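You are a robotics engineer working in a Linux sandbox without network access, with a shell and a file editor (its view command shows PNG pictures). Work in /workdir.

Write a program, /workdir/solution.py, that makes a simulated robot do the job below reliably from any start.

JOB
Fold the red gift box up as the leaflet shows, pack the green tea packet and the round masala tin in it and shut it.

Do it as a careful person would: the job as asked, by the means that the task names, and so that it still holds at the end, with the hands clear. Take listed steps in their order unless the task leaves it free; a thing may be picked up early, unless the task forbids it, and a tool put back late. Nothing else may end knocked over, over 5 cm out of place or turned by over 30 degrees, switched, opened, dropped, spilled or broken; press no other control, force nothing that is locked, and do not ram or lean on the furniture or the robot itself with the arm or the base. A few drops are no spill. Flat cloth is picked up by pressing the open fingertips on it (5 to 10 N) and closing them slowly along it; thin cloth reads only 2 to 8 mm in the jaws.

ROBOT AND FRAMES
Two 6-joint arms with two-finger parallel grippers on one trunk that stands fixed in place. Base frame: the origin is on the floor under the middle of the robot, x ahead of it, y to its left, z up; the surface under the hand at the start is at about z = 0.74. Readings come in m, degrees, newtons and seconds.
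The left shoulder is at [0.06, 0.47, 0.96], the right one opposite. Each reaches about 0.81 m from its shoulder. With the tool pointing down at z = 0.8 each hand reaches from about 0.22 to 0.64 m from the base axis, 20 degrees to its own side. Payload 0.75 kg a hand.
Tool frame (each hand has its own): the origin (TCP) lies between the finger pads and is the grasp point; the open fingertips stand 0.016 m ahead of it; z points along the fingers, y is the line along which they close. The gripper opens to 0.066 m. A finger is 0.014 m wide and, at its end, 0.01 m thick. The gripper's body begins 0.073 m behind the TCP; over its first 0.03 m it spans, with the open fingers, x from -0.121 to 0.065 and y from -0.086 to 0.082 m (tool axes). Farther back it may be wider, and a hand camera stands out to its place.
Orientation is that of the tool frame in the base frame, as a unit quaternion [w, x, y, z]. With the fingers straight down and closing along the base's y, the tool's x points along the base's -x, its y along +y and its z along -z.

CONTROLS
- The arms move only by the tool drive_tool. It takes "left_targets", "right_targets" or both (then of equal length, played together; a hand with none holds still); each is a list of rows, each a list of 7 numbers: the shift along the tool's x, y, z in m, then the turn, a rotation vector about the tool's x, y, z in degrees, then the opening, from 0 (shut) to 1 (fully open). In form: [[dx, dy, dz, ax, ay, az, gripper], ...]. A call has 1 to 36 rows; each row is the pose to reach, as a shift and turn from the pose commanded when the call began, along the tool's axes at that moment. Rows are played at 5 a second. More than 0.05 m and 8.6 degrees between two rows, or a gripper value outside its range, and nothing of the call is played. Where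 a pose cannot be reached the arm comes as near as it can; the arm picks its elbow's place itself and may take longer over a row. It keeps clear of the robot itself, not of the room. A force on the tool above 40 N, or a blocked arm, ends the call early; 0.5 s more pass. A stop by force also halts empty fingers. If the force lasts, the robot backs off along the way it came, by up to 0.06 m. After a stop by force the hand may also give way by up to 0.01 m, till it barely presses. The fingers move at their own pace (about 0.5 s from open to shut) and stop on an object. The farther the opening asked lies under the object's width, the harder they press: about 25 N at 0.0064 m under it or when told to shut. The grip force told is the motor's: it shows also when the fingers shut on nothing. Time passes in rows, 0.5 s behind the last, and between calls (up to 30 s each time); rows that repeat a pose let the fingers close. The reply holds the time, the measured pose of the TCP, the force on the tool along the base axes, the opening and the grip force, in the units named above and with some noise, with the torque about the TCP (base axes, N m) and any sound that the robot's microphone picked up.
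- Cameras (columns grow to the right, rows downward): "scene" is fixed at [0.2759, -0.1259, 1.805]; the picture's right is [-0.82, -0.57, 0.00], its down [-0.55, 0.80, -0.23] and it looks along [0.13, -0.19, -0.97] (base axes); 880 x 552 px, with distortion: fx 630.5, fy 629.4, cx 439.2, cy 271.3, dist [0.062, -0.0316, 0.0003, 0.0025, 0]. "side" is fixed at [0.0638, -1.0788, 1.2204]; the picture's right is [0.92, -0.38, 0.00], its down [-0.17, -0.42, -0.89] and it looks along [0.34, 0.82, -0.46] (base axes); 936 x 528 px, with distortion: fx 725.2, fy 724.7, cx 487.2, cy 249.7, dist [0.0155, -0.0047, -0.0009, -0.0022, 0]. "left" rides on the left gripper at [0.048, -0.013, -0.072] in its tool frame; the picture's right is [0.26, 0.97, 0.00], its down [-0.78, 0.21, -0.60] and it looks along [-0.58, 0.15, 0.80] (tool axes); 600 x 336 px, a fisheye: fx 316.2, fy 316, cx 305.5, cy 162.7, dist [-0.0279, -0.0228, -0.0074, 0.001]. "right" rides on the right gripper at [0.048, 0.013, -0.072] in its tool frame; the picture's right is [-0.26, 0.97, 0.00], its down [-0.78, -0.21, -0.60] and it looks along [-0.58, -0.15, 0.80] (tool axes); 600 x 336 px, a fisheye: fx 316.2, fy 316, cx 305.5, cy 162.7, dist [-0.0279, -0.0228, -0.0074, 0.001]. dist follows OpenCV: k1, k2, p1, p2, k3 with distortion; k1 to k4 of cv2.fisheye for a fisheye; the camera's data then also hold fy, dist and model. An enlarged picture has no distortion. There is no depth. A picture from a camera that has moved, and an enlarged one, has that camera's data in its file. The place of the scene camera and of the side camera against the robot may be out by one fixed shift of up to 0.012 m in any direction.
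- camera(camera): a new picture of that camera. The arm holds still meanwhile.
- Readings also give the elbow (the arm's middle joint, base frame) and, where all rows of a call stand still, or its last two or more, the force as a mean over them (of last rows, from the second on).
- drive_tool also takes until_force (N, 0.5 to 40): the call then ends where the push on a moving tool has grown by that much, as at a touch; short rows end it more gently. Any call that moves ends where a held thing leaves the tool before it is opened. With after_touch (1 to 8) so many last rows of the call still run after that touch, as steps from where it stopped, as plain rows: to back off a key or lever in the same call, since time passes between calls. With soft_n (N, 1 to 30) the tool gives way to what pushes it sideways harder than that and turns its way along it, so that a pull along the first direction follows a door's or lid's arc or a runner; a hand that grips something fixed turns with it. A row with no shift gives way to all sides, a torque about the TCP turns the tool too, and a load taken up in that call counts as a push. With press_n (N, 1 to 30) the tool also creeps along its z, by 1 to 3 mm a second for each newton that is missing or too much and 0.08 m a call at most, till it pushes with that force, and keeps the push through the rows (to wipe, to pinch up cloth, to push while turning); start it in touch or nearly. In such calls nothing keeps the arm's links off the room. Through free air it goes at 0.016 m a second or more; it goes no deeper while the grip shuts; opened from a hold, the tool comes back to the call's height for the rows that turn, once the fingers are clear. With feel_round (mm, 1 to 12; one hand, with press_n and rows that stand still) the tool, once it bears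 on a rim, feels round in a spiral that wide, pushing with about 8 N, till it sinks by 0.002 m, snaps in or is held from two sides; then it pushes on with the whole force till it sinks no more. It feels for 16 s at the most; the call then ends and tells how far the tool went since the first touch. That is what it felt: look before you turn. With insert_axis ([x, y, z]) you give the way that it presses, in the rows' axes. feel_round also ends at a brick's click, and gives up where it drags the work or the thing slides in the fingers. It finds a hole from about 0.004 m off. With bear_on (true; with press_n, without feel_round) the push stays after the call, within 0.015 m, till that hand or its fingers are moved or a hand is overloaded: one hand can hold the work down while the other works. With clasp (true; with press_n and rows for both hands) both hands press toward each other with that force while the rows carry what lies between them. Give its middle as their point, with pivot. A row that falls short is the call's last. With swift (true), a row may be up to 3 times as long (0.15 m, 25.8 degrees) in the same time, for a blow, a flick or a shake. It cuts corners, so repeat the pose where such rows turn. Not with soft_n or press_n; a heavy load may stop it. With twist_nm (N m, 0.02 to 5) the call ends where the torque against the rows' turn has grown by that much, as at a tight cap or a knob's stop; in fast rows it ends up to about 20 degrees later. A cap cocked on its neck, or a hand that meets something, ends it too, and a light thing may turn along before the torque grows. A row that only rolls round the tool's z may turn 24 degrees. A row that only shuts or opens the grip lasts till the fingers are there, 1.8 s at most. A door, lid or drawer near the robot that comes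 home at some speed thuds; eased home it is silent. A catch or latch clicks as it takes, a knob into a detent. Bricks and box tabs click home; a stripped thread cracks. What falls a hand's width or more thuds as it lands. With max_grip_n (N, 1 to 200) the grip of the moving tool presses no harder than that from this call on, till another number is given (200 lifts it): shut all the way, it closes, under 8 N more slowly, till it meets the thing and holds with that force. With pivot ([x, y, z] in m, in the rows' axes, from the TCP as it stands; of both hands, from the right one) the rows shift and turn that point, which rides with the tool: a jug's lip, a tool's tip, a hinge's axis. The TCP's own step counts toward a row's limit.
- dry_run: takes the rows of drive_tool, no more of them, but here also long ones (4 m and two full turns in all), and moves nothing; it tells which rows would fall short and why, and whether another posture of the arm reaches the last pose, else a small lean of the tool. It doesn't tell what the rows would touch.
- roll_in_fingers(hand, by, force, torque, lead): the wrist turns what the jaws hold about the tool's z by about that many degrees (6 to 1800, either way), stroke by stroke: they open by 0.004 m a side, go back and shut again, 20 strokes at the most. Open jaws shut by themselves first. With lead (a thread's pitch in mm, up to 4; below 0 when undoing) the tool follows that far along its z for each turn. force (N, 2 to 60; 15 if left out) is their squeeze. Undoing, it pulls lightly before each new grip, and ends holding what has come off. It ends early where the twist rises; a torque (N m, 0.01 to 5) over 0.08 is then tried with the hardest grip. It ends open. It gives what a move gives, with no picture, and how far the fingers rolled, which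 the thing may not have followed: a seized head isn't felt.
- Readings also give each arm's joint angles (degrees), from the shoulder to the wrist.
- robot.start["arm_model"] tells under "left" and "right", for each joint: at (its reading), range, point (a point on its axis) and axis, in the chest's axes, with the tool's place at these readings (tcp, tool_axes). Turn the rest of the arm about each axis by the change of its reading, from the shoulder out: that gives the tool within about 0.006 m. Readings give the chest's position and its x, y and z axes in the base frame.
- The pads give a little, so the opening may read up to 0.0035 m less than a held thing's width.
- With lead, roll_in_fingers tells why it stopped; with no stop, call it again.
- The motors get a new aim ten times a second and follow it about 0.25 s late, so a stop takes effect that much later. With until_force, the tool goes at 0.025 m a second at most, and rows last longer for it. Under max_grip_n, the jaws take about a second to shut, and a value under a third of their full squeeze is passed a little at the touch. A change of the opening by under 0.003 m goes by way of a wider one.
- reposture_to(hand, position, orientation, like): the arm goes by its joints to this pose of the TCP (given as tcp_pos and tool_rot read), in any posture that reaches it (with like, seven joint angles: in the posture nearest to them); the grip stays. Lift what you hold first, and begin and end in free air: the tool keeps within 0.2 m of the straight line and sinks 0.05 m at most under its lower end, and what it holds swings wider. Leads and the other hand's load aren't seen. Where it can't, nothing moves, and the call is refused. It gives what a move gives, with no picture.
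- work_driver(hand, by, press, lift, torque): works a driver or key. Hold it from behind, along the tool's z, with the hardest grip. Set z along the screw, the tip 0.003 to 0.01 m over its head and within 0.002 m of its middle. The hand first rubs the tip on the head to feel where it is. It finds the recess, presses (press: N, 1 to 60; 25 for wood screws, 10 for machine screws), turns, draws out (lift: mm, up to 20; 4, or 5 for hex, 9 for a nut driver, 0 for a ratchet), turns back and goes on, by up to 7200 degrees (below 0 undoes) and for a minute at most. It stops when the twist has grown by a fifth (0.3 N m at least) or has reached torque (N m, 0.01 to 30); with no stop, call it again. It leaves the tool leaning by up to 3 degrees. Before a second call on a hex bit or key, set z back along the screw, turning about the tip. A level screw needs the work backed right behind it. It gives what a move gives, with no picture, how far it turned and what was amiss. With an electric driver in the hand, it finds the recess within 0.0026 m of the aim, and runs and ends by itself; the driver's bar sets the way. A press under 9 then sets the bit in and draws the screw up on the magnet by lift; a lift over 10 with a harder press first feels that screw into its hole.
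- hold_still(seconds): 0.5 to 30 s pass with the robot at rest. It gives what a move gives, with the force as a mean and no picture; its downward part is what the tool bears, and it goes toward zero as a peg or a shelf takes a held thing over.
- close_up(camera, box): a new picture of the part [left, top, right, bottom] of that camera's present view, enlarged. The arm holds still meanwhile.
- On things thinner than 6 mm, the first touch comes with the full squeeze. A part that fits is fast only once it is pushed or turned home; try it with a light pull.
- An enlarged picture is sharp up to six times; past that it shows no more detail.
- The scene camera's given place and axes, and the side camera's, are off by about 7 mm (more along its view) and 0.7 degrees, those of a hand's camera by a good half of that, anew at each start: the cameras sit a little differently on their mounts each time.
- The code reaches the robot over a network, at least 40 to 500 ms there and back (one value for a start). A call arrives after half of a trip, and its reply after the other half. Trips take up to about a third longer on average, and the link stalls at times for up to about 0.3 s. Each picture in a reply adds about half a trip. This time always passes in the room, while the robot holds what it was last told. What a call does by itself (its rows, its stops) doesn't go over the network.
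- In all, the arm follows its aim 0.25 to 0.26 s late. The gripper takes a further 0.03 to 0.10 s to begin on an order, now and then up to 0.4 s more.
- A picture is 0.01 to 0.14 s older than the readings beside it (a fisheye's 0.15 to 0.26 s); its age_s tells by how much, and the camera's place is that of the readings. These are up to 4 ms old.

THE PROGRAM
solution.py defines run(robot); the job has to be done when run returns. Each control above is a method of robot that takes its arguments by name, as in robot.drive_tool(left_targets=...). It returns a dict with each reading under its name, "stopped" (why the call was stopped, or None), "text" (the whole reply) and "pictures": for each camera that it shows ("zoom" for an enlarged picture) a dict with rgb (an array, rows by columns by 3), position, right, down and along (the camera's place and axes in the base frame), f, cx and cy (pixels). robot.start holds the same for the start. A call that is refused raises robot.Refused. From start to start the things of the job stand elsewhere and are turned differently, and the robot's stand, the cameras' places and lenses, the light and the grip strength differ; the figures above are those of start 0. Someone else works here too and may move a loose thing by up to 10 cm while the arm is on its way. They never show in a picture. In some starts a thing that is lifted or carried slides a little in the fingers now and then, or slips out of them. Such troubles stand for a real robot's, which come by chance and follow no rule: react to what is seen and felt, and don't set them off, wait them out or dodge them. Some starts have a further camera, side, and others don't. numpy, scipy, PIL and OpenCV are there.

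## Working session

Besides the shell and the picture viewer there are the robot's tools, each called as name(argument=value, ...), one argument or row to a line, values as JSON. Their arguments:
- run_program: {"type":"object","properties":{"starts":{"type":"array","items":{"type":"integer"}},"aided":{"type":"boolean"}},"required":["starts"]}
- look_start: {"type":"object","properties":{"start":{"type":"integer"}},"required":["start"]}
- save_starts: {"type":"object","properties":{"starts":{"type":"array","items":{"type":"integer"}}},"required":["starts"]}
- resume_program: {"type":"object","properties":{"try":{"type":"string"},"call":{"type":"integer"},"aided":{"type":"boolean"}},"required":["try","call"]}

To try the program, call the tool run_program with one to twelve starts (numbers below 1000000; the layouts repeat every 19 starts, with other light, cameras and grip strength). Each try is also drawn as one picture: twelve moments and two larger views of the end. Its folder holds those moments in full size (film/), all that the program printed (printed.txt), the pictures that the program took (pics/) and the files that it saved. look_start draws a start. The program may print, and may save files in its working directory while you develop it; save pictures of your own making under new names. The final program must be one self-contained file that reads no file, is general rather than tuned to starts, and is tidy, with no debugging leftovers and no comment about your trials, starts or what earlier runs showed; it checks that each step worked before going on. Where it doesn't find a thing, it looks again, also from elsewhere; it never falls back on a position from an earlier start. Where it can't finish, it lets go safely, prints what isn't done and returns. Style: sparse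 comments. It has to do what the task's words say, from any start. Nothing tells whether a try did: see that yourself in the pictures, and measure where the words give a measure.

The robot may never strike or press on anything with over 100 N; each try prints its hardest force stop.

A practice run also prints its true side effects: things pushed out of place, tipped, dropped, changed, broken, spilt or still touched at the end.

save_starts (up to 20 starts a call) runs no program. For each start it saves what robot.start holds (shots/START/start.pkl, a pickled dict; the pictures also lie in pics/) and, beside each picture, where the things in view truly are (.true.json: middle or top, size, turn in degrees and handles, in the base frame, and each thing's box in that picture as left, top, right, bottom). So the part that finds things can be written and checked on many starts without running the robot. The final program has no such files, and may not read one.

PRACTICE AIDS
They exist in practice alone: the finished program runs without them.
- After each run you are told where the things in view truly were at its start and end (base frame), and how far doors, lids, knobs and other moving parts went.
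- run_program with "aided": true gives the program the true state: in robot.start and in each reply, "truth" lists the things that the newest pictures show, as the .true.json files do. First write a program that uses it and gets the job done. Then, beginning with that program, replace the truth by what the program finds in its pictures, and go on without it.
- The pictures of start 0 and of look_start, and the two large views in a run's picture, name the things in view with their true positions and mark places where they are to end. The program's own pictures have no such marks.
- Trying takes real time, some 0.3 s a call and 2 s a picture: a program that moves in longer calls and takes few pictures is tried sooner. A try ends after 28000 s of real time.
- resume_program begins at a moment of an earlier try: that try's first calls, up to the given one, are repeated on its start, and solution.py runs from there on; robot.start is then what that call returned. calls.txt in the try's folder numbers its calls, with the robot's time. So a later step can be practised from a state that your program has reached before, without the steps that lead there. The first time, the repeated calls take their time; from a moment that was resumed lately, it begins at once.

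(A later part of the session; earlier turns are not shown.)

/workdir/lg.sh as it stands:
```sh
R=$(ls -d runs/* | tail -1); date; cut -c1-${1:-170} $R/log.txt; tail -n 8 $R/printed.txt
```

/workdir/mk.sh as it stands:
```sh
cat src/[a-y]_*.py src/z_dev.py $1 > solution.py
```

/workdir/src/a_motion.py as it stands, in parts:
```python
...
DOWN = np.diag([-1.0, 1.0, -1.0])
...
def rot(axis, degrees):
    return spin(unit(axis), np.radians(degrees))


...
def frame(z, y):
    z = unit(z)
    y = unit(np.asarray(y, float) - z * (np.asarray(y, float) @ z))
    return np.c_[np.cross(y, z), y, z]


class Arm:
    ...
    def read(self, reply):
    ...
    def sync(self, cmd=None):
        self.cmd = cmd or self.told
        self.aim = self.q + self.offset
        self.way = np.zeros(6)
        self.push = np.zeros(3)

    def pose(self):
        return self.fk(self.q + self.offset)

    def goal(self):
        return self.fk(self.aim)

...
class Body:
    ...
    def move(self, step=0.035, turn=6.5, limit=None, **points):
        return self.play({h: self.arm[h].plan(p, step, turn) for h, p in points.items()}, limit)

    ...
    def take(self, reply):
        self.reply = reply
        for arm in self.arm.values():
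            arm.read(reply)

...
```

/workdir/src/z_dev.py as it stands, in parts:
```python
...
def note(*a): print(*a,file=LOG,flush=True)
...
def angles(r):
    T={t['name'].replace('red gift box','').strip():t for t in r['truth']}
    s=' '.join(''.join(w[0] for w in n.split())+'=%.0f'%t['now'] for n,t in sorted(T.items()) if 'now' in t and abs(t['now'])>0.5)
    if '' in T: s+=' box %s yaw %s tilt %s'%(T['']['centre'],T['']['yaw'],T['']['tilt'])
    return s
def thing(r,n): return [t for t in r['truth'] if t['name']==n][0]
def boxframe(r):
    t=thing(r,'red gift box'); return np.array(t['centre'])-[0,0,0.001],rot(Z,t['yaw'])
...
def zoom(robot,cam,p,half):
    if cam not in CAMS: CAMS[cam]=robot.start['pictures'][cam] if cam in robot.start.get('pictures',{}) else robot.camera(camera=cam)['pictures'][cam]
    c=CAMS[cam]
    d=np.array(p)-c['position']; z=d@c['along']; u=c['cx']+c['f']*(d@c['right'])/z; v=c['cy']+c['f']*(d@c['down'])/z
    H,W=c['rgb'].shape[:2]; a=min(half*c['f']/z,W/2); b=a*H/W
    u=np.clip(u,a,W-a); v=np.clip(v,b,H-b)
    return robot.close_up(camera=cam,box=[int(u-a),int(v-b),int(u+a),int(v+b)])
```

run_program(
  starts=[16],
  aided=true,
)

```text
start 16: the program ran to its end; ended at 36 s after 32 calls; force stops 1, the hardest at 45 N; side effects: none; picture: runs/012_start16/film.png
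truly, at the start (base frame, m): red gift box middle [0.384, -0.132, 0.747], turned -90.0 degrees; green tea packet middle [0.448, 0.246, 0.754], turned 20.0 degrees; red gift box inside top [0.388, -0.132, 0.748], turned -90.0 degrees; round masala tin middle [0.346, 0.259, 0.754], turned 31.0 degrees; red gift box front wall middle [0.299, -0.132, 0.747], turned to 0.0 degrees (shut 90.0, open 0.0); red gift box right front ear middle [0.301, -0.24, 0.747], turned to -0.0 degrees (shut 90.0, open 0.0); red gift box left front ear middle [0.301, -0.024, 0.747], turned to -0.0 degrees (shut 90.0, open 0.0); red gift box left inner wall middle [0.384, 0.045, 0.747], turned to -0.0 degrees (shut 90.0, open 0.0); red gift box right outer wall middle [0.384, -0.247, 0.747], turned to 0.0 degrees (shut 90.0, open 0.0); red gift box left outer wall middle [0.384, -0.017, 0.747], turned to 0.0 degrees (shut 90.0, open 0.0); grey work board middle [0.457, -0.132, 0.743], turned -90.0 degrees; red gift box back wall middle [0.469, -0.132, 0.747], turned to -0.0 degrees (shut 90.0, open 0.0); red gift box left wall top middle [0.384, 0.014, 0.747], turned to -0.0 degrees (shut 90.0, open 0.0); red gift box right wall top middle [0.384, -0.278, 0.747], turned to -0.0 degrees (shut 90.0, open 0.0); red gift box right back ear middle [0.467, -0.24, 0.747], turned to 0.0 degrees (shut 90.0, open 0.0); red gift box left back ear middle [0.467, -0.024, 0.747], turned to 0.0 degrees (shut 90.0, open 0.0)
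truly, at the end (base frame, m): red gift box middle [0.391, -0.129, 0.747], turned -88.0 degrees; green tea packet middle [0.459, 0.252, 0.754], turned 20.0 degrees; red gift box inside top [0.395, -0.129, 0.748], turned -88.0 degrees; round masala tin middle [0.356, 0.264, 0.754], turned 32.0 degrees; red gift box front wall middle [0.307, -0.131, 0.75], turned to 6.5 degrees (shut 90.0, open 0.0); red gift box right front ear middle [0.311, -0.239, 0.75], turned to 0.3 degrees (shut 90.0, open 0.0); red gift box right outer wall middle [0.394, -0.244, 0.747], turned to 0.0 degrees (shut 90.0, open 0.0); red gift box right wall top middle [0.395, -0.275, 0.747], turned to 0.0 degrees (shut 90.0, open 0.0); red gift box right inner wall middle [0.396, -0.306, 0.747], turned to 0.0 degrees (shut 90.0, open 0.0); red gift box left front ear middle [0.305, -0.023, 0.75], turned to 0.1 degrees (shut 90.0, open 0.0); grey work board middle [0.47, -0.126, 0.743], turned -90.0 degrees; red gift box back wall middle [0.476, -0.127, 0.747], turned to -0.0 degrees (shut 90.0, open 0.0); red gift box right back ear middle [0.477, -0.235, 0.747], turned to 0.1 degrees (shut 90.0, open 0.0); red gift box left outer wall middle [0.388, -0.014, 0.747], turned to 0.1 degrees (shut 90.0, open 0.0); red gift box left wall top middle [0.387, 0.017, 0.747], turned to 0.0 degrees (shut 90.0, open 0.0); red gift box left back ear middle [0.471, -0.019, 0.747], turned to 0.0 degrees (shut 90.0, open 0.0)
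truly, parts that move: red gift box front wall turns from 90 (shut) to 0 (open) degrees: 0 at the start, -1 to 15.6 on the way, 6.5 at the end; red gift box right front ear turns from 90 (shut) to 0 (open) degrees: -0 at the start, -0 to 0.3 on the way, 0.3 at the end; red gift box left front ear turns from 90 (shut) to 0 (open) degrees: -0 at the start, -0 to 0.1 on the way, 0.1 at the end; red gift box left inner wall turns from 90 (shut) to 0 (open) degrees: -0 at the start, -0 to -0 on the way, -0 at the end; red gift box right outer wall turns from 90 (shut) to 0 (open) degrees: 0 at the start, 0 to 0.1 on the way, 0 at the end; red gift box left outer wall turns from 90 (shut) to 0 (open) degrees: 0 at the start, -0.1 to 0.1 on the way, 0.1 at the end; red gift box back wall turns from 90 (shut) to 0 (open) degrees: -0 at the start, -0.2 to 0.1 on the way, -0 at the end; red gift box left wall top turns from 90 (shut) to 0 (open) degrees: -0 at the start, -0 to -0 on the way, 0 at the end
```

```bash
cd /workdir && sh lg.sh
```

```text
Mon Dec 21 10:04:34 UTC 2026
down r t 6.3 p [ 0.3055 -0.1773  0.7494] e [ 1.  -0.3  2.4] [ 0.2  0.  -0.4] F [ 2.1  1.7 25.8] w 66.3 0N
    T [-0.14, 0.86, 0.13] fw=-1 box [0.384, -0.132, 0.748] yaw -90.0 tilt 0
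down fw=-1 box [0.384, -0.132, 0.748] yaw -90.0 tilt 0
closed r t 8.5 p [ 0.2966 -0.1773  0.7486] e [-6.9 -0.3  2.1] [-0.4  0.7 -0. ] F [-3.6 -0.8 31.4] w 47.5 4N
    T [0.03, 0.82, 0.0] fw=-1 box [0.384, -0.132, 0.747] yaw -90.0 tilt 0
closed fw=-1 box [0.384, -0.132, 0.747] yaw -90.0 tilt 0
lean 1 r t 10.2 p [ 0.2966 -0.1767  0.7491] e [0.9 0.3 0.5] [0.1 0.1 0.3] F [-1.7 -3.1  8. ] w 29.6 0N
    T [-0.03, -0.08, 0.01]  box [0.382, -0.132, 0.747] yaw -90.0 tilt 0
lean 4 r t 11.5 p [ 0.3003 -0.1769  0.7493] e [ 4.5  0.1 -1.1] [ 0.2 -0.4  0.1] F [ 0.7 -1.  13.5] w 9.1 1N
    T [-0.02, -0.17, -0.01]  box [0.375, -0.132, 0.747] yaw -90.0 tilt 0
lean 8 r t 12.6 p [ 0.3006 -0.1768  0.7492] e [ 4.5  0.2 -3.5] [ 0.1 -0.8 -0. ] F [ 0.3 -0.2 11.7] w 0.0 25N
    T [0.09, -0.25, -0.01]  box [0.37, -0.132, 0.747] yaw -90.0 tilt 0
lean 14 r t 13.7 p [ 0.2999 -0.1771  0.7502] e [ 3.1 -0.1 -6.1] [ 0.2 -0.9  0.6] F [-1.  -2.4  7.9] w 0.0 25N
    T [0.08, -0.2, 0.01]  box [0.369, -0.132, 0.747] yaw -90.0 tilt 0
lean  box [0.369, -0.132, 0.747] yaw -90.0 tilt 0
away  box [0.386, -0.132, 0.747] yaw -89.0 tilt 0
down r t 19.6 p [ 0.3077 -0.179   0.7483] e [ 0.4 -0.6  1.3] [-0.1  0.  -0.1] F [ 3.   1.1 29.5] w 65.0 0N
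    T [-0.17, 1.14, 0.13]  box [0.387, -0.132, 0.747] yaw -89.0 tilt 0
down  box [0.387, -0.132, 0.747] yaw -89.0 tilt 0
closed r t 21.8 p [ 0.3045 -0.1789  0.7479] e [-1.8 -0.5  1.4] [-0.2  0.2 -0.1] F [-0.6 -1.7 34.5] w 58.1 12N
    T [0.05, 0.57, 0.06]  box [0.386, -0.132, 0.747] yaw -89.0 tilt 0
closed  box [0.386, -0.132, 0.747] yaw -89.0 tilt 0
lean 1 r t 23.5 p [ 0.3039 -0.1784  0.7492] e [0.1 0.  0.5] [-0.3  0.1 -0. ] F [-5.9 -4.7 22.9] w 57.2 12N
    T [0.03, -0.84, -0.14] fw=3 box [0.386, -0.132, 0.747] yaw -89.0 tilt 0
lean 4 r t 24.4 p [ 0.3039 -0.1783  0.7509] e [-0.   0.1  0.1] [-0.4 -0.2  0.3] F [-6.1 -4.8 23.8] w 57.0 12N
    T [0.05, -0.8, -0.22] fw=6 box [0.386, -0.132, 0.747] yaw -89.0 tilt 0
lean 8 r t 25.4 p [ 0.3044 -0.178   0.7529] e [ 0.1  0.4 -0.6] [ 0.1 -0.4  0.3] F [-5.4 -4.6 23.9] w 56.6 11N
    T [-0.03, -0.8, -0.22] fw=10 box [0.386, -0.132, 0.747] yaw -89.0 tilt 0
lean 14 r t 27.1 p [ 0.3048 -0.1777  0.7561] e [-0.3  0.7 -1.4] [-0.  -0.9  0.5] F [-6.6 -4.2 21.4] w 56.5 12N
    T [-0.01, -0.8, -0.21] fw=16 box [0.386, -0.132, 0.747] yaw -89.0 tilt 0
lean fw=16 box [0.386, -0.132, 0.747] yaw -89.0 tilt 0
lean 25 r t 29.3 p [ 0.316  -0.1775  0.7574] e [ 8.5  1.  -7.3] [ 0.4 -2.3  0.9] F [-1.3  0.3 15.5] w 29.7 0N
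    T [0.0, -0.25, 0.0] fw=6 box [0.384, -0.132, 0.747] yaw -89.0 tilt 0
lean 25 fw=6 box [0.383, -0.133, 0.747] yaw -89.0 tilt 0
lean 35 r t 30.8 p [ 0.3193 -0.1811  0.7535] e [  8.3  -2.6 -17.2] [-0.4 -3.   0.6] F [-2.5 -1.8  8.6] w 0.0 26N
    T [0.0, -0.05, -0.03] fw=6 box [0.375, -0.136, 0.747] yaw -89.0 tilt 0
lean 35 fw=6 box [0.375, -0.136, 0.747] yaw -89.0 tilt 0
lean 45 r t 32.1 p [ 0.3203 -0.1807  0.7545] e [  4.8  -2.2 -21.5] [-0.9 -3.2  0.8] F [-6.4 -2.6 10.8] w 0.0 26N
    T [-0.05, 0.0, -0.03] fw=6 box [0.375, -0.136, 0.747] yaw -89.0 tilt 0
lean 45 fw=6 box [0.375, -0.136, 0.747] yaw -89.0 tilt 0
  HALT stopped in row 1 (right hand): the force on the tool passed its limit at 45 N (the readings are from after the stop); the commanded pose is now the measured one []
open fw=6 box [0.39, -0.129, 0.747] yaw -89.0 tilt 0
away fw=6 box [0.391, -0.129, 0.747] yaw -88.0 tilt 0
```

```bash
cd /workdir
cat > e7.py <<'EOF'
def run(robot):
    b=Body(robot); c,B=boxframe(robot.start); a=b.arm['right']
    a.offset=np.radians([-0.1,-0.4,0.2,1.2,-0.7,-2.3])
    O=np.zeros(3)
    def look(tag,s=0.08):
        r=zoom(robot,'side',c+B@[.045,-.08,.03],s); note(tag,angles(r)); return r
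    def sh(tag): note(tag,'t',b.reply['clock'],'e',np.round((a.pose()[0]-a.goal()[0])*1000,1),'F',a.force,'T',b.reply['right_wrist_torque'],'w %.1f %.0fN'%(a.width*1000,a.squeeze),angles(b.reply))
    look('0')
    L=57.5
    def stage(phi0,phi1,N,P):
        c,B=boxframe(b.reply)
        o=c+B@[.045,-.056+.0025,.002]; u=-B[:,1]; ax=np.cross(u,Z)
        d=min(5,(66-L*np.cos(np.radians(phi0)))/2)
        def at(lam,w,N,g=None,up=0):
            S=rot(ax,lam)
            return (o+(-u*(d+10)+S@u*(w/2+10)+up*Z)/1000,frame(S@-Z,S@u*sg),(w if g is None else g)/1000,-N*Z)
        sg=1
        lam=-2.5 if phi0<3 else 2
        b.move(right=[at(lam,66,0,up=50),at(lam,66,0,up=15)],step=0.02,limit=200)
        b.move(right=[at(lam,66,0,up=1),at(lam,66,N/3),at(lam,66,N),at(lam,66,N)],step=0.004); sh('down')
        if phi0<3:
            while lam<1 and np.dot(b.reply['right_wrist_torque'],ax)>0:
                lam+=0.4; b.move(right=[at(lam,66,N)]); sh('rock %.1f'%lam)
        w=L*np.cos(np.radians(phi0))+d
        b.move(right=[at(lam,w,N,w-8)]*5,limit=P); sh('closed')
        w=a.width*1000+1
        E=lambda f: np.array([d+10+L*np.cos(np.radians(f)),L*np.sin(np.radians(f))-1])
        s=E(phi0)@[-np.sin(np.radians(lam)),np.cos(np.radians(lam))]
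        rows=[]
        for f in np.linspace(phi0,phi1,int((phi1-phi0)/5)+2)[1:]:
            e=E(f); n=np.linalg.norm(e); lam=np.degrees(np.arctan2(e[1],e[0])-np.arcsin(s/n)); w=np.sqrt(n*n-s*s)-10
            rows.append(at(lam,w,N*.8,max(w-10,0)))
        b.move(right=rows); sh('lean %.0f w %.0f'%(lam,w)); look('top')
        b.move(right=[at(lam,w,5),at(lam,(w+66)/2,5),at(lam,66,5),at(lam,66,0,up=5),at(lam,66,0,up=10)],limit=200); sh('open')
        p,R=a.goal(); b.move(right=[(p-0.04*R[:,2],R)],step=0.01); sh('away')
        return thing(b.reply,'red gift box front wall')['now']
    f=stage(0,18,22,14)
    if f<3: return
    f=stage(f,50,18,10)
    f=stage(f,85,15,8)
    look('end')
EOF
sed -i 's/sg=1/sg=np.sign((rot(Z,90)@DOWN)[:,1]@u)/' e7.py; sh mk.sh e7.py
```

```text
(no output)
```

run_program(
  starts=[16],
  aided=true,
)

```text
start 16: the program ran to its end; ended at 16 s after 11 calls; force stops 0; side effects: none; picture: runs/013_start16/film.png
truly, at the start (base frame, m): red gift box middle [0.384, -0.132, 0.747], turned -90.0 degrees; green tea packet middle [0.448, 0.246, 0.754], turned 20.0 degrees; red gift box inside top [0.388, -0.132, 0.748], turned -90.0 degrees; round masala tin middle [0.346, 0.259, 0.754], turned 31.0 degrees; red gift box front wall middle [0.299, -0.132, 0.747], turned to 0.0 degrees (shut 90.0, open 0.0); red gift box right front ear middle [0.301, -0.24, 0.747], turned to -0.0 degrees (shut 90.0, open 0.0); red gift box left front ear middle [0.301, -0.024, 0.747], turned to -0.0 degrees (shut 90.0, open 0.0); red gift box left inner wall middle [0.384, 0.045, 0.747], turned to -0.0 degrees (shut 90.0, open 0.0); red gift box right outer wall middle [0.384, -0.247, 0.747], turned to 0.0 degrees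 (shut 90.0, open 0.0); red gift box left outer wall middle [0.384, -0.017, 0.747], turned to 0.0 degrees (shut 90.0, open 0.0); grey work board middle [0.457, -0.132, 0.743], turned -90.0 degrees; red gift box back wall middle [0.469, -0.132, 0.747], turned to -0.0 degrees (shut 90.0, open 0.0); red gift box left wall top middle [0.384, 0.014, 0.747], turned to -0.0 degrees (shut 90.0, open 0.0); red gift box right wall top middle [0.384, -0.278, 0.747], turned to -0.0 degrees (shut 90.0, open 0.0); red gift box right back ear middle [0.467, -0.24, 0.747], turned to 0.0 degrees (shut 90.0, open 0.0); red gift box left back ear middle [0.467, -0.024, 0.747], turned to 0.0 degrees (shut 90.0, open 0.0)
truly, at the end (base frame, m): red gift box middle [0.386, -0.13, 0.747], turned -90.0 degrees; green tea packet middle [0.448, 0.246, 0.754], turned 20.0 degrees; red gift box inside top [0.39, -0.13, 0.748], turned -90.0 degrees; round masala tin middle [0.346, 0.259, 0.754], turned 31.0 degrees; red gift box front wall middle [0.301, -0.13, 0.747], turned to 0.4 degrees (shut 90.0, open 0.0); red gift box right front ear middle [0.303, -0.238, 0.747], turned to 0.1 degrees (shut 90.0, open 0.0); red gift box right outer wall middle [0.386, -0.245, 0.747], turned to 0.1 degrees (shut 90.0, open 0.0); red gift box right wall top middle [0.386, -0.276, 0.747], turned to 0.0 degrees (shut 90.0, open 0.0); red gift box right inner wall middle [0.386, -0.307, 0.747], turned to 0.0 degrees (shut 90.0, open 0.0); grey work board middle [0.457, -0.132, 0.743], turned -90.0 degrees; red gift box left front ear middle [0.302, -0.022, 0.747], turned to 0.0 degrees (shut 90.0, open 0.0); red gift box back wall middle [0.471, -0.13, 0.747], turned to -0.0 degrees (shut 90.0, open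 0.0); red gift box right back ear middle [0.47, -0.238, 0.747], turned to 0.1 degrees (shut 90.0, open 0.0); red gift box left outer wall middle [0.386, -0.015, 0.747], turned to 0.0 degrees (shut 90.0, open 0.0); red gift box left wall top middle [0.386, 0.016, 0.747], turned to -0.0 degrees (shut 90.0, open 0.0); red gift box left back ear middle [0.469, -0.022, 0.747], turned to 0.0 degrees (shut 90.0, open 0.0)
truly, parts that move: red gift box front wall turns from 90 (shut) to 0 (open) degrees: 0 at the start, 0 to 0.7 on the way, 0.4 at the end; red gift box right front ear turns from 90 (shut) to 0 (open) degrees: -0 at the start, -0 to 0.1 on the way, 0.1 at the end; red gift box left front ear turns from 90 (shut) to 0 (open) degrees: -0 at the start, -0 to -0 on the way, 0 at the end; red gift box left inner wall turns from 90 (shut) to 0 (open) degrees: -0 at the start, -0 to -0 on the way, -0 at the end; red gift box right outer wall turns from 90 (shut) to 0 (open) degrees: 0 at the start, 0 to 0.1 on the way, 0.1 at the end; red gift box left outer wall turns from 90 (shut) to 0 (open) degrees: 0 at the start, 0 to 0.1 on the way, 0 at the end; red gift box back wall turns from 90 (shut) to 0 (open) degrees: -0 at the start, -0 to -0 on the way, -0 at the end; red gift box left wall top turns from 90 (shut) to 0 (open) degrees: -0 at the start, -0 to -0 on the way, -0 at the end
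```

```bash
cd /workdir && sh lg.sh
```

```text
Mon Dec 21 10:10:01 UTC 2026
0  box [0.384, -0.132, 0.747] yaw -90.0 tilt 0
down t 6.4 e [ 0.9 -0.9  2.3] F [ 0.2 -0.9 27.2] T [0.03, 0.95, 0.15] w 66.1 0N  box [0.384, -0.132, 0.747] yaw -90.0 tilt 0
rock -2.1 t 7.3 e [ 1.  -0.9  1.7] F [-1.9 -2.6 22.8] T [0.06, 0.82, -0.13] w 65.7 0N  box [0.384, -0.132, 0.747] yaw -90.0 tilt 0
rock -1.7 t 8.2 e [ 1.1 -0.9  1.1] F [-1.7 -4.4 23.8] T [0.04, 0.13, -0.2] w 65.7 0N  box [0.384, -0.132, 0.747] yaw -90.0 tilt 0
rock -1.3 t 9.2 e [ 1.1 -0.9  0.8] F [-5.  -5.2 22.8] T [0.02, -0.55, -0.33] w 65.7 0N  box [0.384, -0.132, 0.747] yaw -90.0 tilt 0
closed t 10.8 e [-0.5 -0.8  0.9] F [-7.5 -6.4 26. ] T [-0.02, -0.96, -0.34] w 63.3 13N fw=1 box [0.384, -0.132, 0.747] yaw -90.0 tilt 0
lean 13 w 61 t 12.9 e [ 2.9  0.2 -1.5] F [-5.3 -5.4 17.9] T [0.02, -0.61, -0.08] w 52.7 0N  box [0.383, -0.131, 0.747] yaw -90.0 tilt 0
top  box [0.383, -0.131, 0.747] yaw -90.0 tilt 0
open t 14.9 e [ 0.4  1.5 -0.4] F [ 1.4  0.5 -5.2] T [-0.06, -0.05, -0.02] w 65.7 0N  box [0.386, -0.13, 0.747] yaw -90.0 tilt 0
away t 16.4 e [ 0.   0.2 -1.6] F [-0.3  0.2 -4.1] T [0.1, -0.04, -0.03] w 65.7 0N  box [0.386, -0.13, 0.747] yaw -90.0 tilt 0
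```

```bash
cd /workdir && cat > e8.py <<'EOF'
def run(robot):
    b=Body(robot); c,B=boxframe(robot.start); a=b.arm['right']
    a.offset=np.radians([-0.1,-0.4,0.2,1.2,-0.7,-2.3])
    def look(tag,s=0.08):
        r=zoom(robot,'side',c+B@[.045,-.08,.03],s); return r
    def st(): return '[T%.2f w%.1f %.0fN f%.1f]'%(np.dot(b.reply['right_wrist_torque'],Y),a.width*1000,a.squeeze,thing(b.reply,'red gift box front wall')['now'])
    look('0')
    L=57.5
    def stage(N,P,want,pitch):
        c,B=boxframe(b.reply); out=[]
        o=c+B@[.045,-.056+.0025,.002]; u=-B[:,1]; ax=np.cross(u,Z); sg=np.sign((rot(Z,90)@DOWN)[:,1]@u)
        d=5
        def at(lam,w,N,g=None,up=0):
            S=rot(ax,lam)
            return (o+(-u*(d+10)+S@u*(w/2+10)+(up+7*abs(np.sin(np.radians(pitch))))*Z)/1000,S@rot(u,pitch)@frame(-Z,u*sg),(w if g is None else g)/1000,-N*Z)
        lam=-2.3
        b.move(right=[at(lam,66,0,up=15)],step=0.02,limit=200)
        b.move(right=[at(lam,66,0,up=2),at(lam,66,N/3,up=1),at(lam,66,N,up=1),at(lam,66,N,up=1)],step=0.004); out.append('%.1f'%lam+st())
        while lam<1 and np.dot(b.reply['right_wrist_torque'],ax)>want:
            lam+=0.2; b.move(right=[at(lam,66,N,up=1)]); out.append('%.1f T%.2f'%(lam,np.dot(b.reply['right_wrist_torque'],ax)))
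        d=2; w=63
        b.move(right=[at(lam,w,N,w-7,up=1)]*5,limit=P); out.append('closed'+st())
        w=a.width*1000
        b.move(right=[at(lam+2,w,N*.8,w-6),at(lam+4.5,w,N*.8,w-6)]); out.append(st())
        b.move(right=[at(lam+8,w,N*.8,w-6)]); out.append(st())
        for i in range(2): b.take(robot.hold_still(seconds=1.5)); out.append(st())
        b.move(right=[at(3,w,5,w-6),at(3,w,0,w),at(3,66,0,up=3),at(3,66,0,up=15)],limit=200); out.append(st())
        note('N',N,'P',P,'want',want,'pitch',pitch,*out)
    for N,P,want,pitch in [(26,6,.5,0),(26,9,.5,0),(26,13,.5,0),(26,9,.5,10),(26,6,.5,10),(26,13,.5,10)]:
        stage(N,P,want,pitch)
EOF
sh mk.sh e8.py
```

```text
(no output)
```

run_program(
  starts=[16],
  aided=true,
)

```text
start 16: the program ran to its end; ended at 95 s after 65 calls; force stops 0; side effects: none; picture: runs/014_start16/film.png
truly, at the start (base frame, m): red gift box middle [0.384, -0.132, 0.747], turned -90.0 degrees; green tea packet middle [0.448, 0.246, 0.754], turned 20.0 degrees; red gift box inside top [0.388, -0.132, 0.748], turned -90.0 degrees; round masala tin middle [0.346, 0.259, 0.754], turned 31.0 degrees; red gift box front wall middle [0.299, -0.132, 0.747], turned to 0.0 degrees (shut 90.0, open 0.0); red gift box right front ear middle [0.301, -0.24, 0.747], turned to -0.0 degrees (shut 90.0, open 0.0); red gift box left front ear middle [0.301, -0.024, 0.747], turned to -0.0 degrees (shut 90.0, open 0.0); red gift box left inner wall middle [0.384, 0.045, 0.747], turned to -0.0 degrees (shut 90.0, open 0.0); red gift box right outer wall middle [0.384, -0.247, 0.747], turned to 0.0 degrees (shut 90.0, open 0.0); red gift box left outer wall middle [0.384, -0.017, 0.747], turned to 0.0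 degrees (shut 90.0, open 0.0); grey work board middle [0.457, -0.132, 0.743], turned -90.0 degrees; red gift box back wall middle [0.469, -0.132, 0.747], turned to -0.0 degrees (shut 90.0, open 0.0); red gift box left wall top middle [0.384, 0.014, 0.747], turned to -0.0 degrees (shut 90.0, open 0.0); red gift box right wall top middle [0.384, -0.278, 0.747], turned to -0.0 degrees (shut 90.0, open 0.0); red gift box right back ear middle [0.467, -0.24, 0.747], turned to 0.0 degrees (shut 90.0, open 0.0); red gift box left back ear middle [0.467, -0.024, 0.747], turned to 0.0 degrees (shut 90.0, open 0.0)
truly, at the end (base frame, m): red gift box middle [0.404, -0.125, 0.747], turned -90.0 degrees; green tea packet middle [0.448, 0.246, 0.754], turned 19.0 degrees; red gift box inside top [0.408, -0.125, 0.748], turned -90.0 degrees; round masala tin middle [0.346, 0.259, 0.754], turned 31.0 degrees; red gift box front wall middle [0.319, -0.125, 0.747], turned to 0.0 degrees (shut 90.0, open 0.0); red gift box right front ear middle [0.322, -0.233, 0.747], turned to 0.1 degrees (shut 90.0, open 0.0); red gift box right outer wall middle [0.405, -0.24, 0.747], turned to 0.0 degrees (shut 90.0, open 0.0); red gift box right wall top middle [0.405, -0.271, 0.747], turned to 0.0 degrees (shut 90.0, open 0.0); grey work board middle [0.457, -0.132, 0.743], turned -90.0 degrees; red gift box left front ear middle [0.32, -0.017, 0.747], turned to 0.0 degrees (shut 90.0, open 0.0); red gift box right inner wall middle [0.406, -0.302, 0.747], turned to -0.0 degrees (shut 90.0, open 0.0); red gift box back wall middle [0.489, -0.124, 0.747], turned to -0.0 degrees (shut 90.0, open 0.0); red gift box left outer wall middle [0.403, -0.01, 0.747], turned to 0.1 degrees (shut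 90.0, open 0.0); red gift box right back ear middle [0.488, -0.232, 0.747], turned to 0.1 degrees (shut 90.0, open 0.0); red gift box left wall top middle [0.403, 0.022, 0.747], turned to 0.0 degrees (shut 90.0, open 0.0); red gift box left back ear middle [0.487, -0.016, 0.747], turned to 0.1 degrees (shut 90.0, open 0.0)
truly, parts that move: red gift box front wall turns from 90 (shut) to 0 (open) degrees: 0 at the start, 0 to 8.7 on the way, 0 at the end; red gift box right front ear turns from 90 (shut) to 0 (open) degrees: -0 at the start, -0 to 0.1 on the way, 0.1 at the end; red gift box left front ear turns from 90 (shut) to 0 (open) degrees: -0 at the start, -0 to -0 on the way, 0 at the end; red gift box left inner wall turns from 90 (shut) to 0 (open) degrees: -0 at the start, -0 to -0 on the way, -0 at the end; red gift box right outer wall turns from 90 (shut) to 0 (open) degrees: 0 at the start, 0 to 0.1 on the way, 0 at the end; red gift box left outer wall turns from 90 (shut) to 0 (open) degrees: 0 at the start, 0 to 0.1 on the way, 0.1 at the end; red gift box back wall turns from 90 (shut) to 0 (open) degrees: -0 at the start, -0.1 to -0 on the way, -0 at the end; red gift box left wall top turns from 90 (shut) to 0 (open) degrees: -0 at the start, -0 to 0.1 on the way, 0 at the end
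```

```bash
cd /workdir && sh lg.sh 400
```

```text
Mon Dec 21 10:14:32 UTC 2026
N 26 P 6 want 0.5 pitch 0 -2.3[T1.12 w66.1 0N f0.0] -2.1 T0.63 -1.9 T0.57 -1.7 T0.48 closed[T0.12 w61.7 4N f0.2] [T-0.85 w61.8 4N f5.0] [T-0.90 w61.5 6N f8.5] [T-0.85 w61.5 6N f8.7] [T-0.85 w61.5 6N f8.7] [T-0.02 w66.0 0N f0.1]
N 26 P 9 want 0.5 pitch 0 -2.3[T1.25 w65.5 0N f0.1] -2.1 T0.85 -1.9 T0.49 closed[T0.02 w59.5 6N f0.3] [T-0.84 w59.3 5N f4.7] [T-0.81 w58.8 9N f8.0] [T-0.84 w58.8 9N f8.1] [T-0.83 w58.8 9N f8.2] [T-0.02 w66.2 0N f0.1]
N 26 P 13 want 0.5 pitch 0 -2.3[T1.13 w65.3 0N f0.1] -2.1 T0.49 closed[T0.38 w57.3 5N f0.1] [T-0.82 w56.4 11N f4.7] [T-0.78 w56.4 10N f8.1] [T-0.87 w56.4 10N f8.2] [T-0.85 w56.4 11N f8.2] [T-0.01 w65.7 0N f0.3]
N 26 P 9 want 0.5 pitch 10 -2.3[T1.21 w65.2 0N f0.3] -2.1 T0.87 -1.9 T0.88 -1.7 T0.27 closed[T0.34 w59.6 6N f0.3] [T-0.78 w58.5 6N f4.6] [T-0.84 w58.4 6N f8.2] [T-0.86 w58.4 6N f8.3] [T-0.83 w58.4 6N f8.3] [T-0.06 w66.0 0N f0.3]
N 26 P 6 want 0.5 pitch 10 -2.3[T1.15 w65.7 0N f0.3] -2.1 T0.72 -1.9 T0.65 -1.7 T0.60 -1.5 T-0.51 closed[T0.32 w62.4 3N f0.2] [T-0.89 w62.3 4N f4.7] [T-0.92 w61.9 6N f8.4] [T-0.95 w61.9 6N f8.5] [T-0.90 w61.9 6N f8.5] [T-0.09 w65.9 0N f0.1]
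N 26 P 13 want 0.5 pitch 10 -2.3[T1.07 w65.9 0N f0.1] -2.1 T0.82 -1.9 T0.81 -1.7 T-0.07 closed[T-0.21 w60.0 12N f0.2] [T-0.88 w59.0 12N f4.5] [T-0.91 w59.2 12N f7.9] [T-0.88 w59.2 12N f8.0] [T-0.91 w58.8 11N f8.0] [T-0.07 w66.1 0N f0.0]
```

```bash
cd /workdir
python3 - <<'EOF'
s=open('/workdir/e7.py').read()
s=s.replace("ax)>0:","ax)>0.55:").replace("lam+=0.4; b.move(right=[at(lam,66,N)]); sh('rock %.1f'%lam)","lam+=0.2; b.move(right=[at(lam,66,N)])")
s=s.replace("        w=L*np.cos(np.radians(phi0))+d\n","        if phi0<3: d=3\n        w=L*np.cos(np.radians(phi0))+d+(2 if phi0<3 else 0)\n")
s=s.replace("stage(0,18,22,14)","stage(0,25,24,8)").replace("stage(f,50,18,10)","stage(f,55,15,8)").replace("stage(f,85,15,8)","stage(f,90,15,8)")
open('/workdir/e7.py','w').write(s)
EOF
sh mk.sh e7.py
```

```text
(no output)
```

run_program(
  starts=[16],
  aided=true,
)

```text
start 16: the program ran to its end; ended at 48 s after 27 calls; force stops 0; side effects: none; picture: runs/015_start16/film.png
truly, at the start (base frame, m): red gift box middle [0.384, -0.132, 0.747], turned -90.0 degrees; green tea packet middle [0.448, 0.246, 0.754], turned 20.0 degrees; red gift box inside top [0.388, -0.132, 0.748], turned -90.0 degrees; round masala tin middle [0.346, 0.259, 0.754], turned 31.0 degrees; red gift box front wall middle [0.299, -0.132, 0.747], turned to 0.0 degrees (shut 90.0, open 0.0); red gift box right front ear middle [0.301, -0.24, 0.747], turned to -0.0 degrees (shut 90.0, open 0.0); red gift box left front ear middle [0.301, -0.024, 0.747], turned to -0.0 degrees (shut 90.0, open 0.0); red gift box left inner wall middle [0.384, 0.045, 0.747], turned to -0.0 degrees (shut 90.0, open 0.0); red gift box right outer wall middle [0.384, -0.247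, 0.747], turned to 0.0 degrees (shut 90.0, open 0.0); red gift box left outer wall middle [0.384, -0.017, 0.747], turned to 0.0 degrees (shut 90.0, open 0.0); grey work board middle [0.457, -0.132, 0.743], turned -90.0 degrees; red gift box back wall middle [0.469, -0.132, 0.747], turned to -0.0 degrees (shut 90.0, open 0.0); red gift box left wall top middle [0.384, 0.014, 0.747], turned to -0.0 degrees (shut 90.0, open 0.0); red gift box right wall top middle [0.384, -0.278, 0.747], turned to -0.0 degrees (shut 90.0, open 0.0); red gift box right back ear middle [0.467, -0.24, 0.747], turned to 0.0 degrees (shut 90.0, open 0.0); red gift box left back ear middle [0.467, -0.024, 0.747], turned to 0.0 degrees (shut 90.0, open 0.0)
truly, at the end (base frame, m): red gift box middle [0.387, -0.129, 0.747], turned -89.0 degrees; green tea packet middle [0.448, 0.246, 0.754], turned 20.0 degrees; red gift box inside top [0.391, -0.129, 0.748], turned -89.0 degrees; round masala tin middle [0.346, 0.259, 0.754], turned 31.0 degrees; red gift box front wall middle [0.313, -0.13, 0.769], turned to 50.1 degrees (shut 90.0, open 0.0); red gift box right front ear middle [0.315, -0.238, 0.768], turned to 0.1 degrees (shut 90.0, open 0.0); red gift box right outer wall middle [0.389, -0.244, 0.747], turned to 0.0 degrees (shut 90.0, open 0.0); grey work board middle [0.457, -0.132, 0.743], turned -90.0 degrees; red gift box right wall top middle [0.389, -0.276, 0.747], turned to 0.1 degrees (shut 90.0, open 0.0); red gift box back wall middle [0.472, -0.128, 0.747], turned to -0.0 degrees (shut 90.0, open 0.0); red gift box right back ear middle [0.472, -0.236, 0.747], turned to 0.1 degrees (shut 90.0, open 0.0); red gift box right inner wall middle [0.389, -0.307, 0.747], turned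 to 0.0 degrees (shut 90.0, open 0.0); red gift box left front ear middle [0.312, -0.022, 0.768], turned to -0.0 degrees (shut 90.0, open 0.0); red gift box left outer wall middle [0.386, -0.014, 0.747], turned to 0.1 degrees (shut 90.0, open 0.0); red gift box left back ear middle [0.469, -0.02, 0.747], turned to 0.0 degrees (shut 90.0, open 0.0); red gift box lid middle [0.556, -0.127, 0.747], turned to 0.0 degrees (shut 90.0, open 0.0)
truly, parts that move: red gift box front wall turns from 90 (shut) to 0 (open) degrees: 0 at the start, 0 to 95.7 on the way, 50.1 at the end; red gift box right front ear turns from 90 (shut) to 0 (open) degrees: -0 at the start, -0 to 0.1 on the way, 0.1 at the end; red gift box left front ear turns from 90 (shut) to 0 (open) degrees: -0 at the start, -0 to -0 on the way, -0 at the end; red gift box left inner wall turns from 90 (shut) to 0 (open) degrees: -0 at the start, -0 to -0 on the way, -0 at the end; red gift box right outer wall turns from 90 (shut) to 0 (open) degrees: 0 at the start, 0 to 0.2 on the way, 0 at the end; red gift box left outer wall turns from 90 (shut) to 0 (open) degrees: 0 at the start, 0 to 0.1 on the way, 0.1 at the end; red gift box back wall turns from 90 (shut) to 0 (open) degrees: -0 at the start, -0 to -0 on the way, -0 at the end; red gift box left wall top turns from 90 (shut) to 0 (open) degrees: -0 at the start, -0 to -0 on the way, 0 at the end
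```

```bash
cd /workdir && sh lg.sh 400
```

```text
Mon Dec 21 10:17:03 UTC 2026
0  box [0.384, -0.132, 0.747] yaw -90.0 tilt 0
down t 6.4 e [ 1.1 -0.9  2.3] F [ 1.4  0.7 28.4] T [0.06, 1.06, 0.08] w 66.1 0N  box [0.384, -0.132, 0.747] yaw -90.0 tilt 0
closed t 16.5 e [ 0.7 -0.8  1.2] F [-3.6 -4.7 24. ] T [0.05, -0.57, -0.26] w 63.7 9N  box [0.383, -0.132, 0.747] yaw -90.0 tilt 0
lean 19 w 59 t 18.4 e [ 0.1  0.3 -0.8] F [-10.2  -8.1  25.1] T [-0.03, -0.88, -0.23] w 62.4 5N fw=23 box [0.384, -0.131, 0.747] yaw -90.0 tilt 0
top fw=23 box [0.384, -0.131, 0.747] yaw -90.0 tilt 0
open t 20.4 e [ 1.   0.3 -1.3] F [-0.4 -0.4 -3.6] T [0.04, -0.05, 0.02] w 65.6 0N fw=5 box [0.384, -0.131, 0.747] yaw -90.0 tilt 0
away t 21.9 e [-0.1  0.2 -1.4] F [-1.1 -0.4 -3.3] T [0.1, -0.01, 0.03] w 65.6 0N fw=5 box [0.384, -0.131, 0.747] yaw -90.0 tilt 0
down t 25.8 e [-0.7 -0.   0.2] F [-0.4 -1.4 19.6] T [-0.14, -0.67, -0.18] w 64.8 0N fw=5 box [0.384, -0.131, 0.747] yaw -90.0 tilt 0
closed t 27.5 e [-1.2  0.2  0.3] F [-5.3 -4.9 20.2] T [0.01, -0.55, -0.06] w 60.2 10N fw=6 box [0.384, -0.131, 0.747] yaw -90.0 tilt 0
lean 43 w 56 t 30.7 e [-1.   2.9 -0. ] F [-11.   -5.4  20. ] T [-0.06, -0.3, -0.1] w 55.8 5N fw=53 box [0.385, -0.13, 0.747] yaw -89.0 tilt 0
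top fw=53 box [0.385, -0.13, 0.747] yaw -89.0 tilt 0
open t 32.7 e [-2.3  1.9 -3.4] F [ 6.3  4.6 -3.2] T [0.05, -0.12, 0.04] w 65.8 0N fw=23 box [0.387, -0.13, 0.747] yaw -89.0 tilt 0
away t 34.2 e [-0.6  1.7 -0.3] F [-7.2 -5.   1.9] T [0.12, -0.04, 0.02] w 65.8 0N fw=23 box [0.387, -0.13, 0.747] yaw -89.0 tilt 0
down t 38.9 e [0.3 0.9 0.3] F [-2.7 -2.7 20. ] T [-0.03, -0.63, -0.15] w 65.6 0N fw=23 box [0.387, -0.13, 0.747] yaw -89.0 tilt 0
closed t 40.5 e [-1.6  0.8  0.8] F [-6.  -3.6 18.3] T [0.12, -0.59, -0.06] w 60.5 10N fw=24 box [0.386, -0.13, 0.747] yaw -89.0 tilt 0
lean 56 w 45 t 44.1 e [-0.5  3.5  1. ] F [-11.5  -8.   24.4] T [0.26, 0.08, 0.09] w 46.0 4N fw=91 box [0.387, -0.129, 0.747] yaw -89.0 tilt 0
top fw=96 box [0.387, -0.129, 0.747] yaw -89.0 tilt 0
open t 46.1 e [-1.7  2.1 -3.9] F [ 8.8  4.  -4.1] T [0.03, -0.15, 0.02] w 66.0 0N fw=50 box [0.387, -0.129, 0.747] yaw -89.0 tilt 0
away t 47.7 e [-0.7  1.4 -1.3] F [-8.3 -5.1  2.1] T [0.08, -0.07, 0.0] w 66.0 0N fw=50 box [0.387, -0.129, 0.747] yaw -89.0 tilt 0
end fw=50 box [0.387, -0.129, 0.747] yaw -89.0 tilt 0
```

```bash
cd /workdir
tail -3 runs/015_start16/calls.txt | cut -c1-200
cat > e9.py <<'EOF'
def run(robot):
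    b=Body(robot); a=b.arm['right']
    a.offset=np.radians([-0.1,-0.4,0.2,1.2,-0.7,-2.3]); a.sync()
    c,B=boxframe(robot.start)
    def look(tag,s=0.1):
        r=zoom(robot,'side',c+B@[.045,-.03,.05],s); note(tag,angles(r)); return r
    def sh(tag): note(tag,'t',b.reply['clock'],'e',np.round((a.pose()[0]-a.goal()[0])*1000,1),'F',a.force,'T',b.reply['right_wrist_torque'],'w %.1f %.0fN'%(a.width*1000,a.squeeze),angles(b.reply))
    o=c+B@[.04,-.056+.0025,.001]; u=-B[:,1]; ax=np.cross(u,Z); sg=np.sign((rot(Z,90)@DOWN)[:,1]@u)
    def tool(x,z,lam,g,N=0):
        return (o+(u*x+Z*z)/1000,rot(ax,lam)@frame(-Z,u*sg),g/1000,-N*Z)
    def push(r,phi,lam,w,g=None,N=2):
        f,l=np.radians([phi,lam])
        return tool(r*np.cos(f)+np.sin(f)-w/2*np.cos(l),r*np.sin(f)-np.cos(f)-w/2*np.sin(l),lam,w if g is None else g,N)
    b.move(right=[tool(-40,110,30,60),tool(15,80,0,60),tool(20,25,0,50),tool(24,22,0,36)],step=0.02,limit=200); sh('down')
    b.move(right=[tool(24-24*t,22+16*np.sin(t*np.pi/2),0,36*(1-t),2) for t in np.linspace(0,1,8)[1:]]+[tool(0,38,0,0,3)]*2); sh('shut'); look('shut')
    for f in (110,125,140):
        b.move(right=[push(38,g,g-90,2,0,3) for g in (f-10,f-5,f)]); sh(f)
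    look('140')
    b.move(right=[push(38,140,50,15),push(38,140,35,28),push(38,140,15,34),push(38,140,0,36)]); sh('upright'); look('upright')
    for f in (150,160,168,174):
        b.move(right=[push(38,f-4,0,36),push(38,f,0,36,N=4)]); sh(f)
    look('flat')
    b.move(right=[push(40,f,0,40,N=0) for f in range(165,70,-10)]); sh('back')
    b.move(right=[tool(-5,90,0,50)]); look('away')
    b.take(robot.hold_still(seconds=10)); sh('later')
EOF
sh mk.sh e9.py
```

```text
25 46.1 s drive_tool
26 47.7 s drive_tool
27 47.9 s close_up
```

resume_program(
  try="015_start16",
  call=27,
  aided=true,
)

```text
start 16: the program ran to its end; ended at 82 s after 19 calls; force stops 0; side effects: none; picture: runs/016_start16/film.png
truly, at the start (base frame, m): red gift box middle [0.384, -0.132, 0.747], turned -90.0 degrees; green tea packet middle [0.448, 0.246, 0.754], turned 20.0 degrees; red gift box inside top [0.388, -0.132, 0.748], turned -90.0 degrees; round masala tin middle [0.346, 0.259, 0.754], turned 31.0 degrees; red gift box front wall middle [0.299, -0.132, 0.747], turned to 0.0 degrees (shut 90.0, open 0.0); red gift box right front ear middle [0.301, -0.24, 0.747], turned to -0.0 degrees (shut 90.0, open 0.0); red gift box left front ear middle [0.301, -0.024, 0.747], turned to -0.0 degrees (shut 90.0, open 0.0); red gift box left inner wall middle [0.384, 0.045, 0.747], turned to -0.0 degrees (shut 90.0, open 0.0); red gift box right outer wall middle [0.384, -0.247, 0.747], turned to 0.0 degrees (shut 90.0, open 0.0); red gift box left outer wall middle [0.384, -0.017, 0.747], turned to 0.0 degrees (shut 90.0, open 0.0); grey work board middle [0.457, -0.132, 0.743], turned -90.0 degrees; red gift box back wall middle [0.469, -0.132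, 0.747], turned to -0.0 degrees (shut 90.0, open 0.0); red gift box left wall top middle [0.384, 0.014, 0.747], turned to -0.0 degrees (shut 90.0, open 0.0); red gift box right wall top middle [0.384, -0.278, 0.747], turned to -0.0 degrees (shut 90.0, open 0.0); red gift box right back ear middle [0.467, -0.24, 0.747], turned to 0.0 degrees (shut 90.0, open 0.0); red gift box left back ear middle [0.467, -0.024, 0.747], turned to 0.0 degrees (shut 90.0, open 0.0)
truly, at the end (base frame, m): red gift box middle [0.423, -0.128, 0.747], turned -88.0 degrees; green tea packet middle [0.448, 0.246, 0.754], turned 19.0 degrees; red gift box inside top [0.427, -0.128, 0.748], turned -88.0 degrees; round masala tin middle [0.346, 0.259, 0.754], turned 31.0 degrees; red gift box front wall middle [0.359, -0.131, 0.774], turned to 73.4 degrees (shut 90.0, open 0.0); red gift box right front ear middle [0.364, -0.239, 0.773], turned to -1.2 degrees (shut 90.0, open 0.0); red gift box right outer wall middle [0.428, -0.243, 0.747], turned to -0.1 degrees (shut 90.0, open 0.0); grey work board middle [0.457, -0.132, 0.743], turned -90.0 degrees; red gift box left front ear middle [0.355, -0.023, 0.773], turned to -1.1 degrees (shut 90.0, open 0.0); red gift box right wall top middle [0.429, -0.275, 0.747], turned to 0.0 degrees (shut 90.0, open 0.0); red gift box right inner wall middle [0.431, -0.305, 0.747], turned to 0.0 degrees (shut 90.0, open 0.0); red gift box back wall middle [0.508, -0.125, 0.747], turned to 0.5 degrees (shut 90.0, open 0.0); red gift box left outer wall middle [0.419, -0.013, 0.747], turned to 0.1 degrees (shut 90.0, open 0.0); red gift box right back ear middle [0.511, -0.233, 0.747], turned to 0.1 degrees (shut 90.0, open 0.0); red gift box left wall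 top middle [0.417, 0.018, 0.747], turned to 0.0 degrees (shut 90.0, open 0.0); red gift box left back ear middle [0.502, -0.017, 0.747], turned to 0.1 degrees (shut 90.0, open 0.0)
truly, parts that move: red gift box front wall turns from 90 (shut) to 0 (open) degrees: 0 at the start, 0 to 141.5 on the way, 73.4 at the end; red gift box right front ear turns from 90 (shut) to 0 (open) degrees: -0 at the start, -2.5 to 0.1 on the way, -1.2 at the end; red gift box left front ear turns from 90 (shut) to 0 (open) degrees: -0 at the start, -2.5 to -0 on the way, -1.1 at the end; red gift box left inner wall turns from 90 (shut) to 0 (open) degrees: -0 at the start, -0 to -0 on the way, -0 at the end; red gift box right outer wall turns from 90 (shut) to 0 (open) degrees: 0 at the start, -0.1 to 0.1 on the way, -0.1 at the end; red gift box left outer wall turns from 90 (shut) to 0 (open) degrees: 0 at the start, 0 to 0.2 on the way, 0.1 at the end; red gift box back wall turns from 90 (shut) to 0 (open) degrees: -0 at the start, -0 to 0.5 on the way, 0.5 at the end; red gift box left wall top turns from 90 (shut) to 0 (open) degrees: -0 at the start, -0 to -0 on the way, 0 at the end
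```

```bash
cd /workdir && sh lg.sh 400
```

```text
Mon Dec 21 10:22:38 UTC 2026
down t 50.5 e [ 3.3 -2.7 -0.8] F [0.8 0.3 2.5] T [0.0, 0.03, 0.1] w 36.1 0N fw=48 box [0.396, -0.13, 0.747] yaw -89.0 tilt 0
shut t 53.1 e [ 1.2 -1.   1.9] F [-5.1 -3.2  9. ] T [-0.09, 0.0, -0.14] w 1.8 12N fw=91 box [0.387, -0.131, 0.747] yaw -90.0 tilt 0
shut fw=91 box [0.387, -0.131, 0.747] yaw -90.0 tilt 0
110 t 55.4 e [ 2.6 -0.   2. ] F [-5.9 -4.6  8.6] T [0.05, 0.06, -0.13] w 1.8 12N fw=111 box [0.387, -0.131, 0.747] yaw -90.0 tilt 0
125 t 56.7 e [3.2 0.7 1.4] F [-6.  -2.9  9.2] T [-0.13, 0.08, -0.04] w 1.9 13N fw=127 box [0.387, -0.131, 0.747] yaw -90.0 tilt 0
140 t 58.0 e [3.4 1.1 1.9] F [-6.4 -2.9 10.4] T [-0.07, 0.05, 0.04] w 1.8 13N fw=141 lfe=-2 rfe=-2 box [0.387, -0.131, 0.747] yaw -90.0 tilt 0
140 fw=142 lfe=-2 rfe=-2 box [0.387, -0.131, 0.747] yaw -90.0 tilt 0
upright t 61.7 e [-0.2 -3.7 -5.5] F [ 3.5  1.  -3.4] T [0.11, -0.06, 0.07] w 36.5 0N fw=90 lfe=-1 rfe=-1 box [0.414, -0.128, 0.747] yaw -88.0 tilt 0
upright fw=90 lfe=-1 rfe=-1 box [0.414, -0.128, 0.747] yaw -88.0 tilt 0
150 t 63.1 e [-1.4 -1.3 -4.5] F [-6.7 -4.6  3. ] T [0.05, -0.03, -0.1] w 36.2 1N fw=93 lfe=-1 rfe=-1 box [0.416, -0.127, 0.747] yaw -88.0 tilt 0
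160 t 64.2 e [-2.2 -1.1 -4.3] F [-6.5 -3.2  2.7] T [-0.09, 0.11, -0.08] w 36.2 1N fw=91 lfe=-1 rfe=-1 box [0.419, -0.127, 0.747] yaw -88.0 tilt 0
168 t 65.3 e [-0.7 -1.  -3.7] F [-5.  -4.2  4.7] T [-0.02, 0.21, -0.04] w 36.2 0N fw=91 lfe=-1 rfe=-1 box [0.422, -0.126, 0.747] yaw -88.0 tilt 0
174 t 66.4 e [-0.9 -1.1 -2.4] F [-6.8 -4.4  8.1] T [-0.11, 0.01, -0.04] w 36.4 0N fw=91 lfe=-1 rfe=-1 box [0.423, -0.126, 0.747] yaw -88.0 tilt 0
flat fw=91 lfe=-1 rfe=-1 box [0.423, -0.126, 0.747] yaw -88.0 tilt 0
back t 69.4 e [ 3.  -2.6 -3.4] F [ 5.4  4.3 -3.5] T [-0.04, 0.04, 0.07] w 40.3 0N fw=73 lfe=-1 rfe=-1 box [0.423, -0.128, 0.747] yaw -88.0 tilt 0
away fw=73 lfe=-1 rfe=-1 box [0.423, -0.128, 0.747] yaw -88.0 tilt 0
later t 81.5 e [ 5.4 -1.1  0.8] F [ 1.   0.3 -1.7] T [0.03, -0.07, 0.05] w 49.9 0N fw=73 lfe=-1 rfe=-1 box [0.423, -0.128, 0.747] yaw -88.0 tilt 0
```

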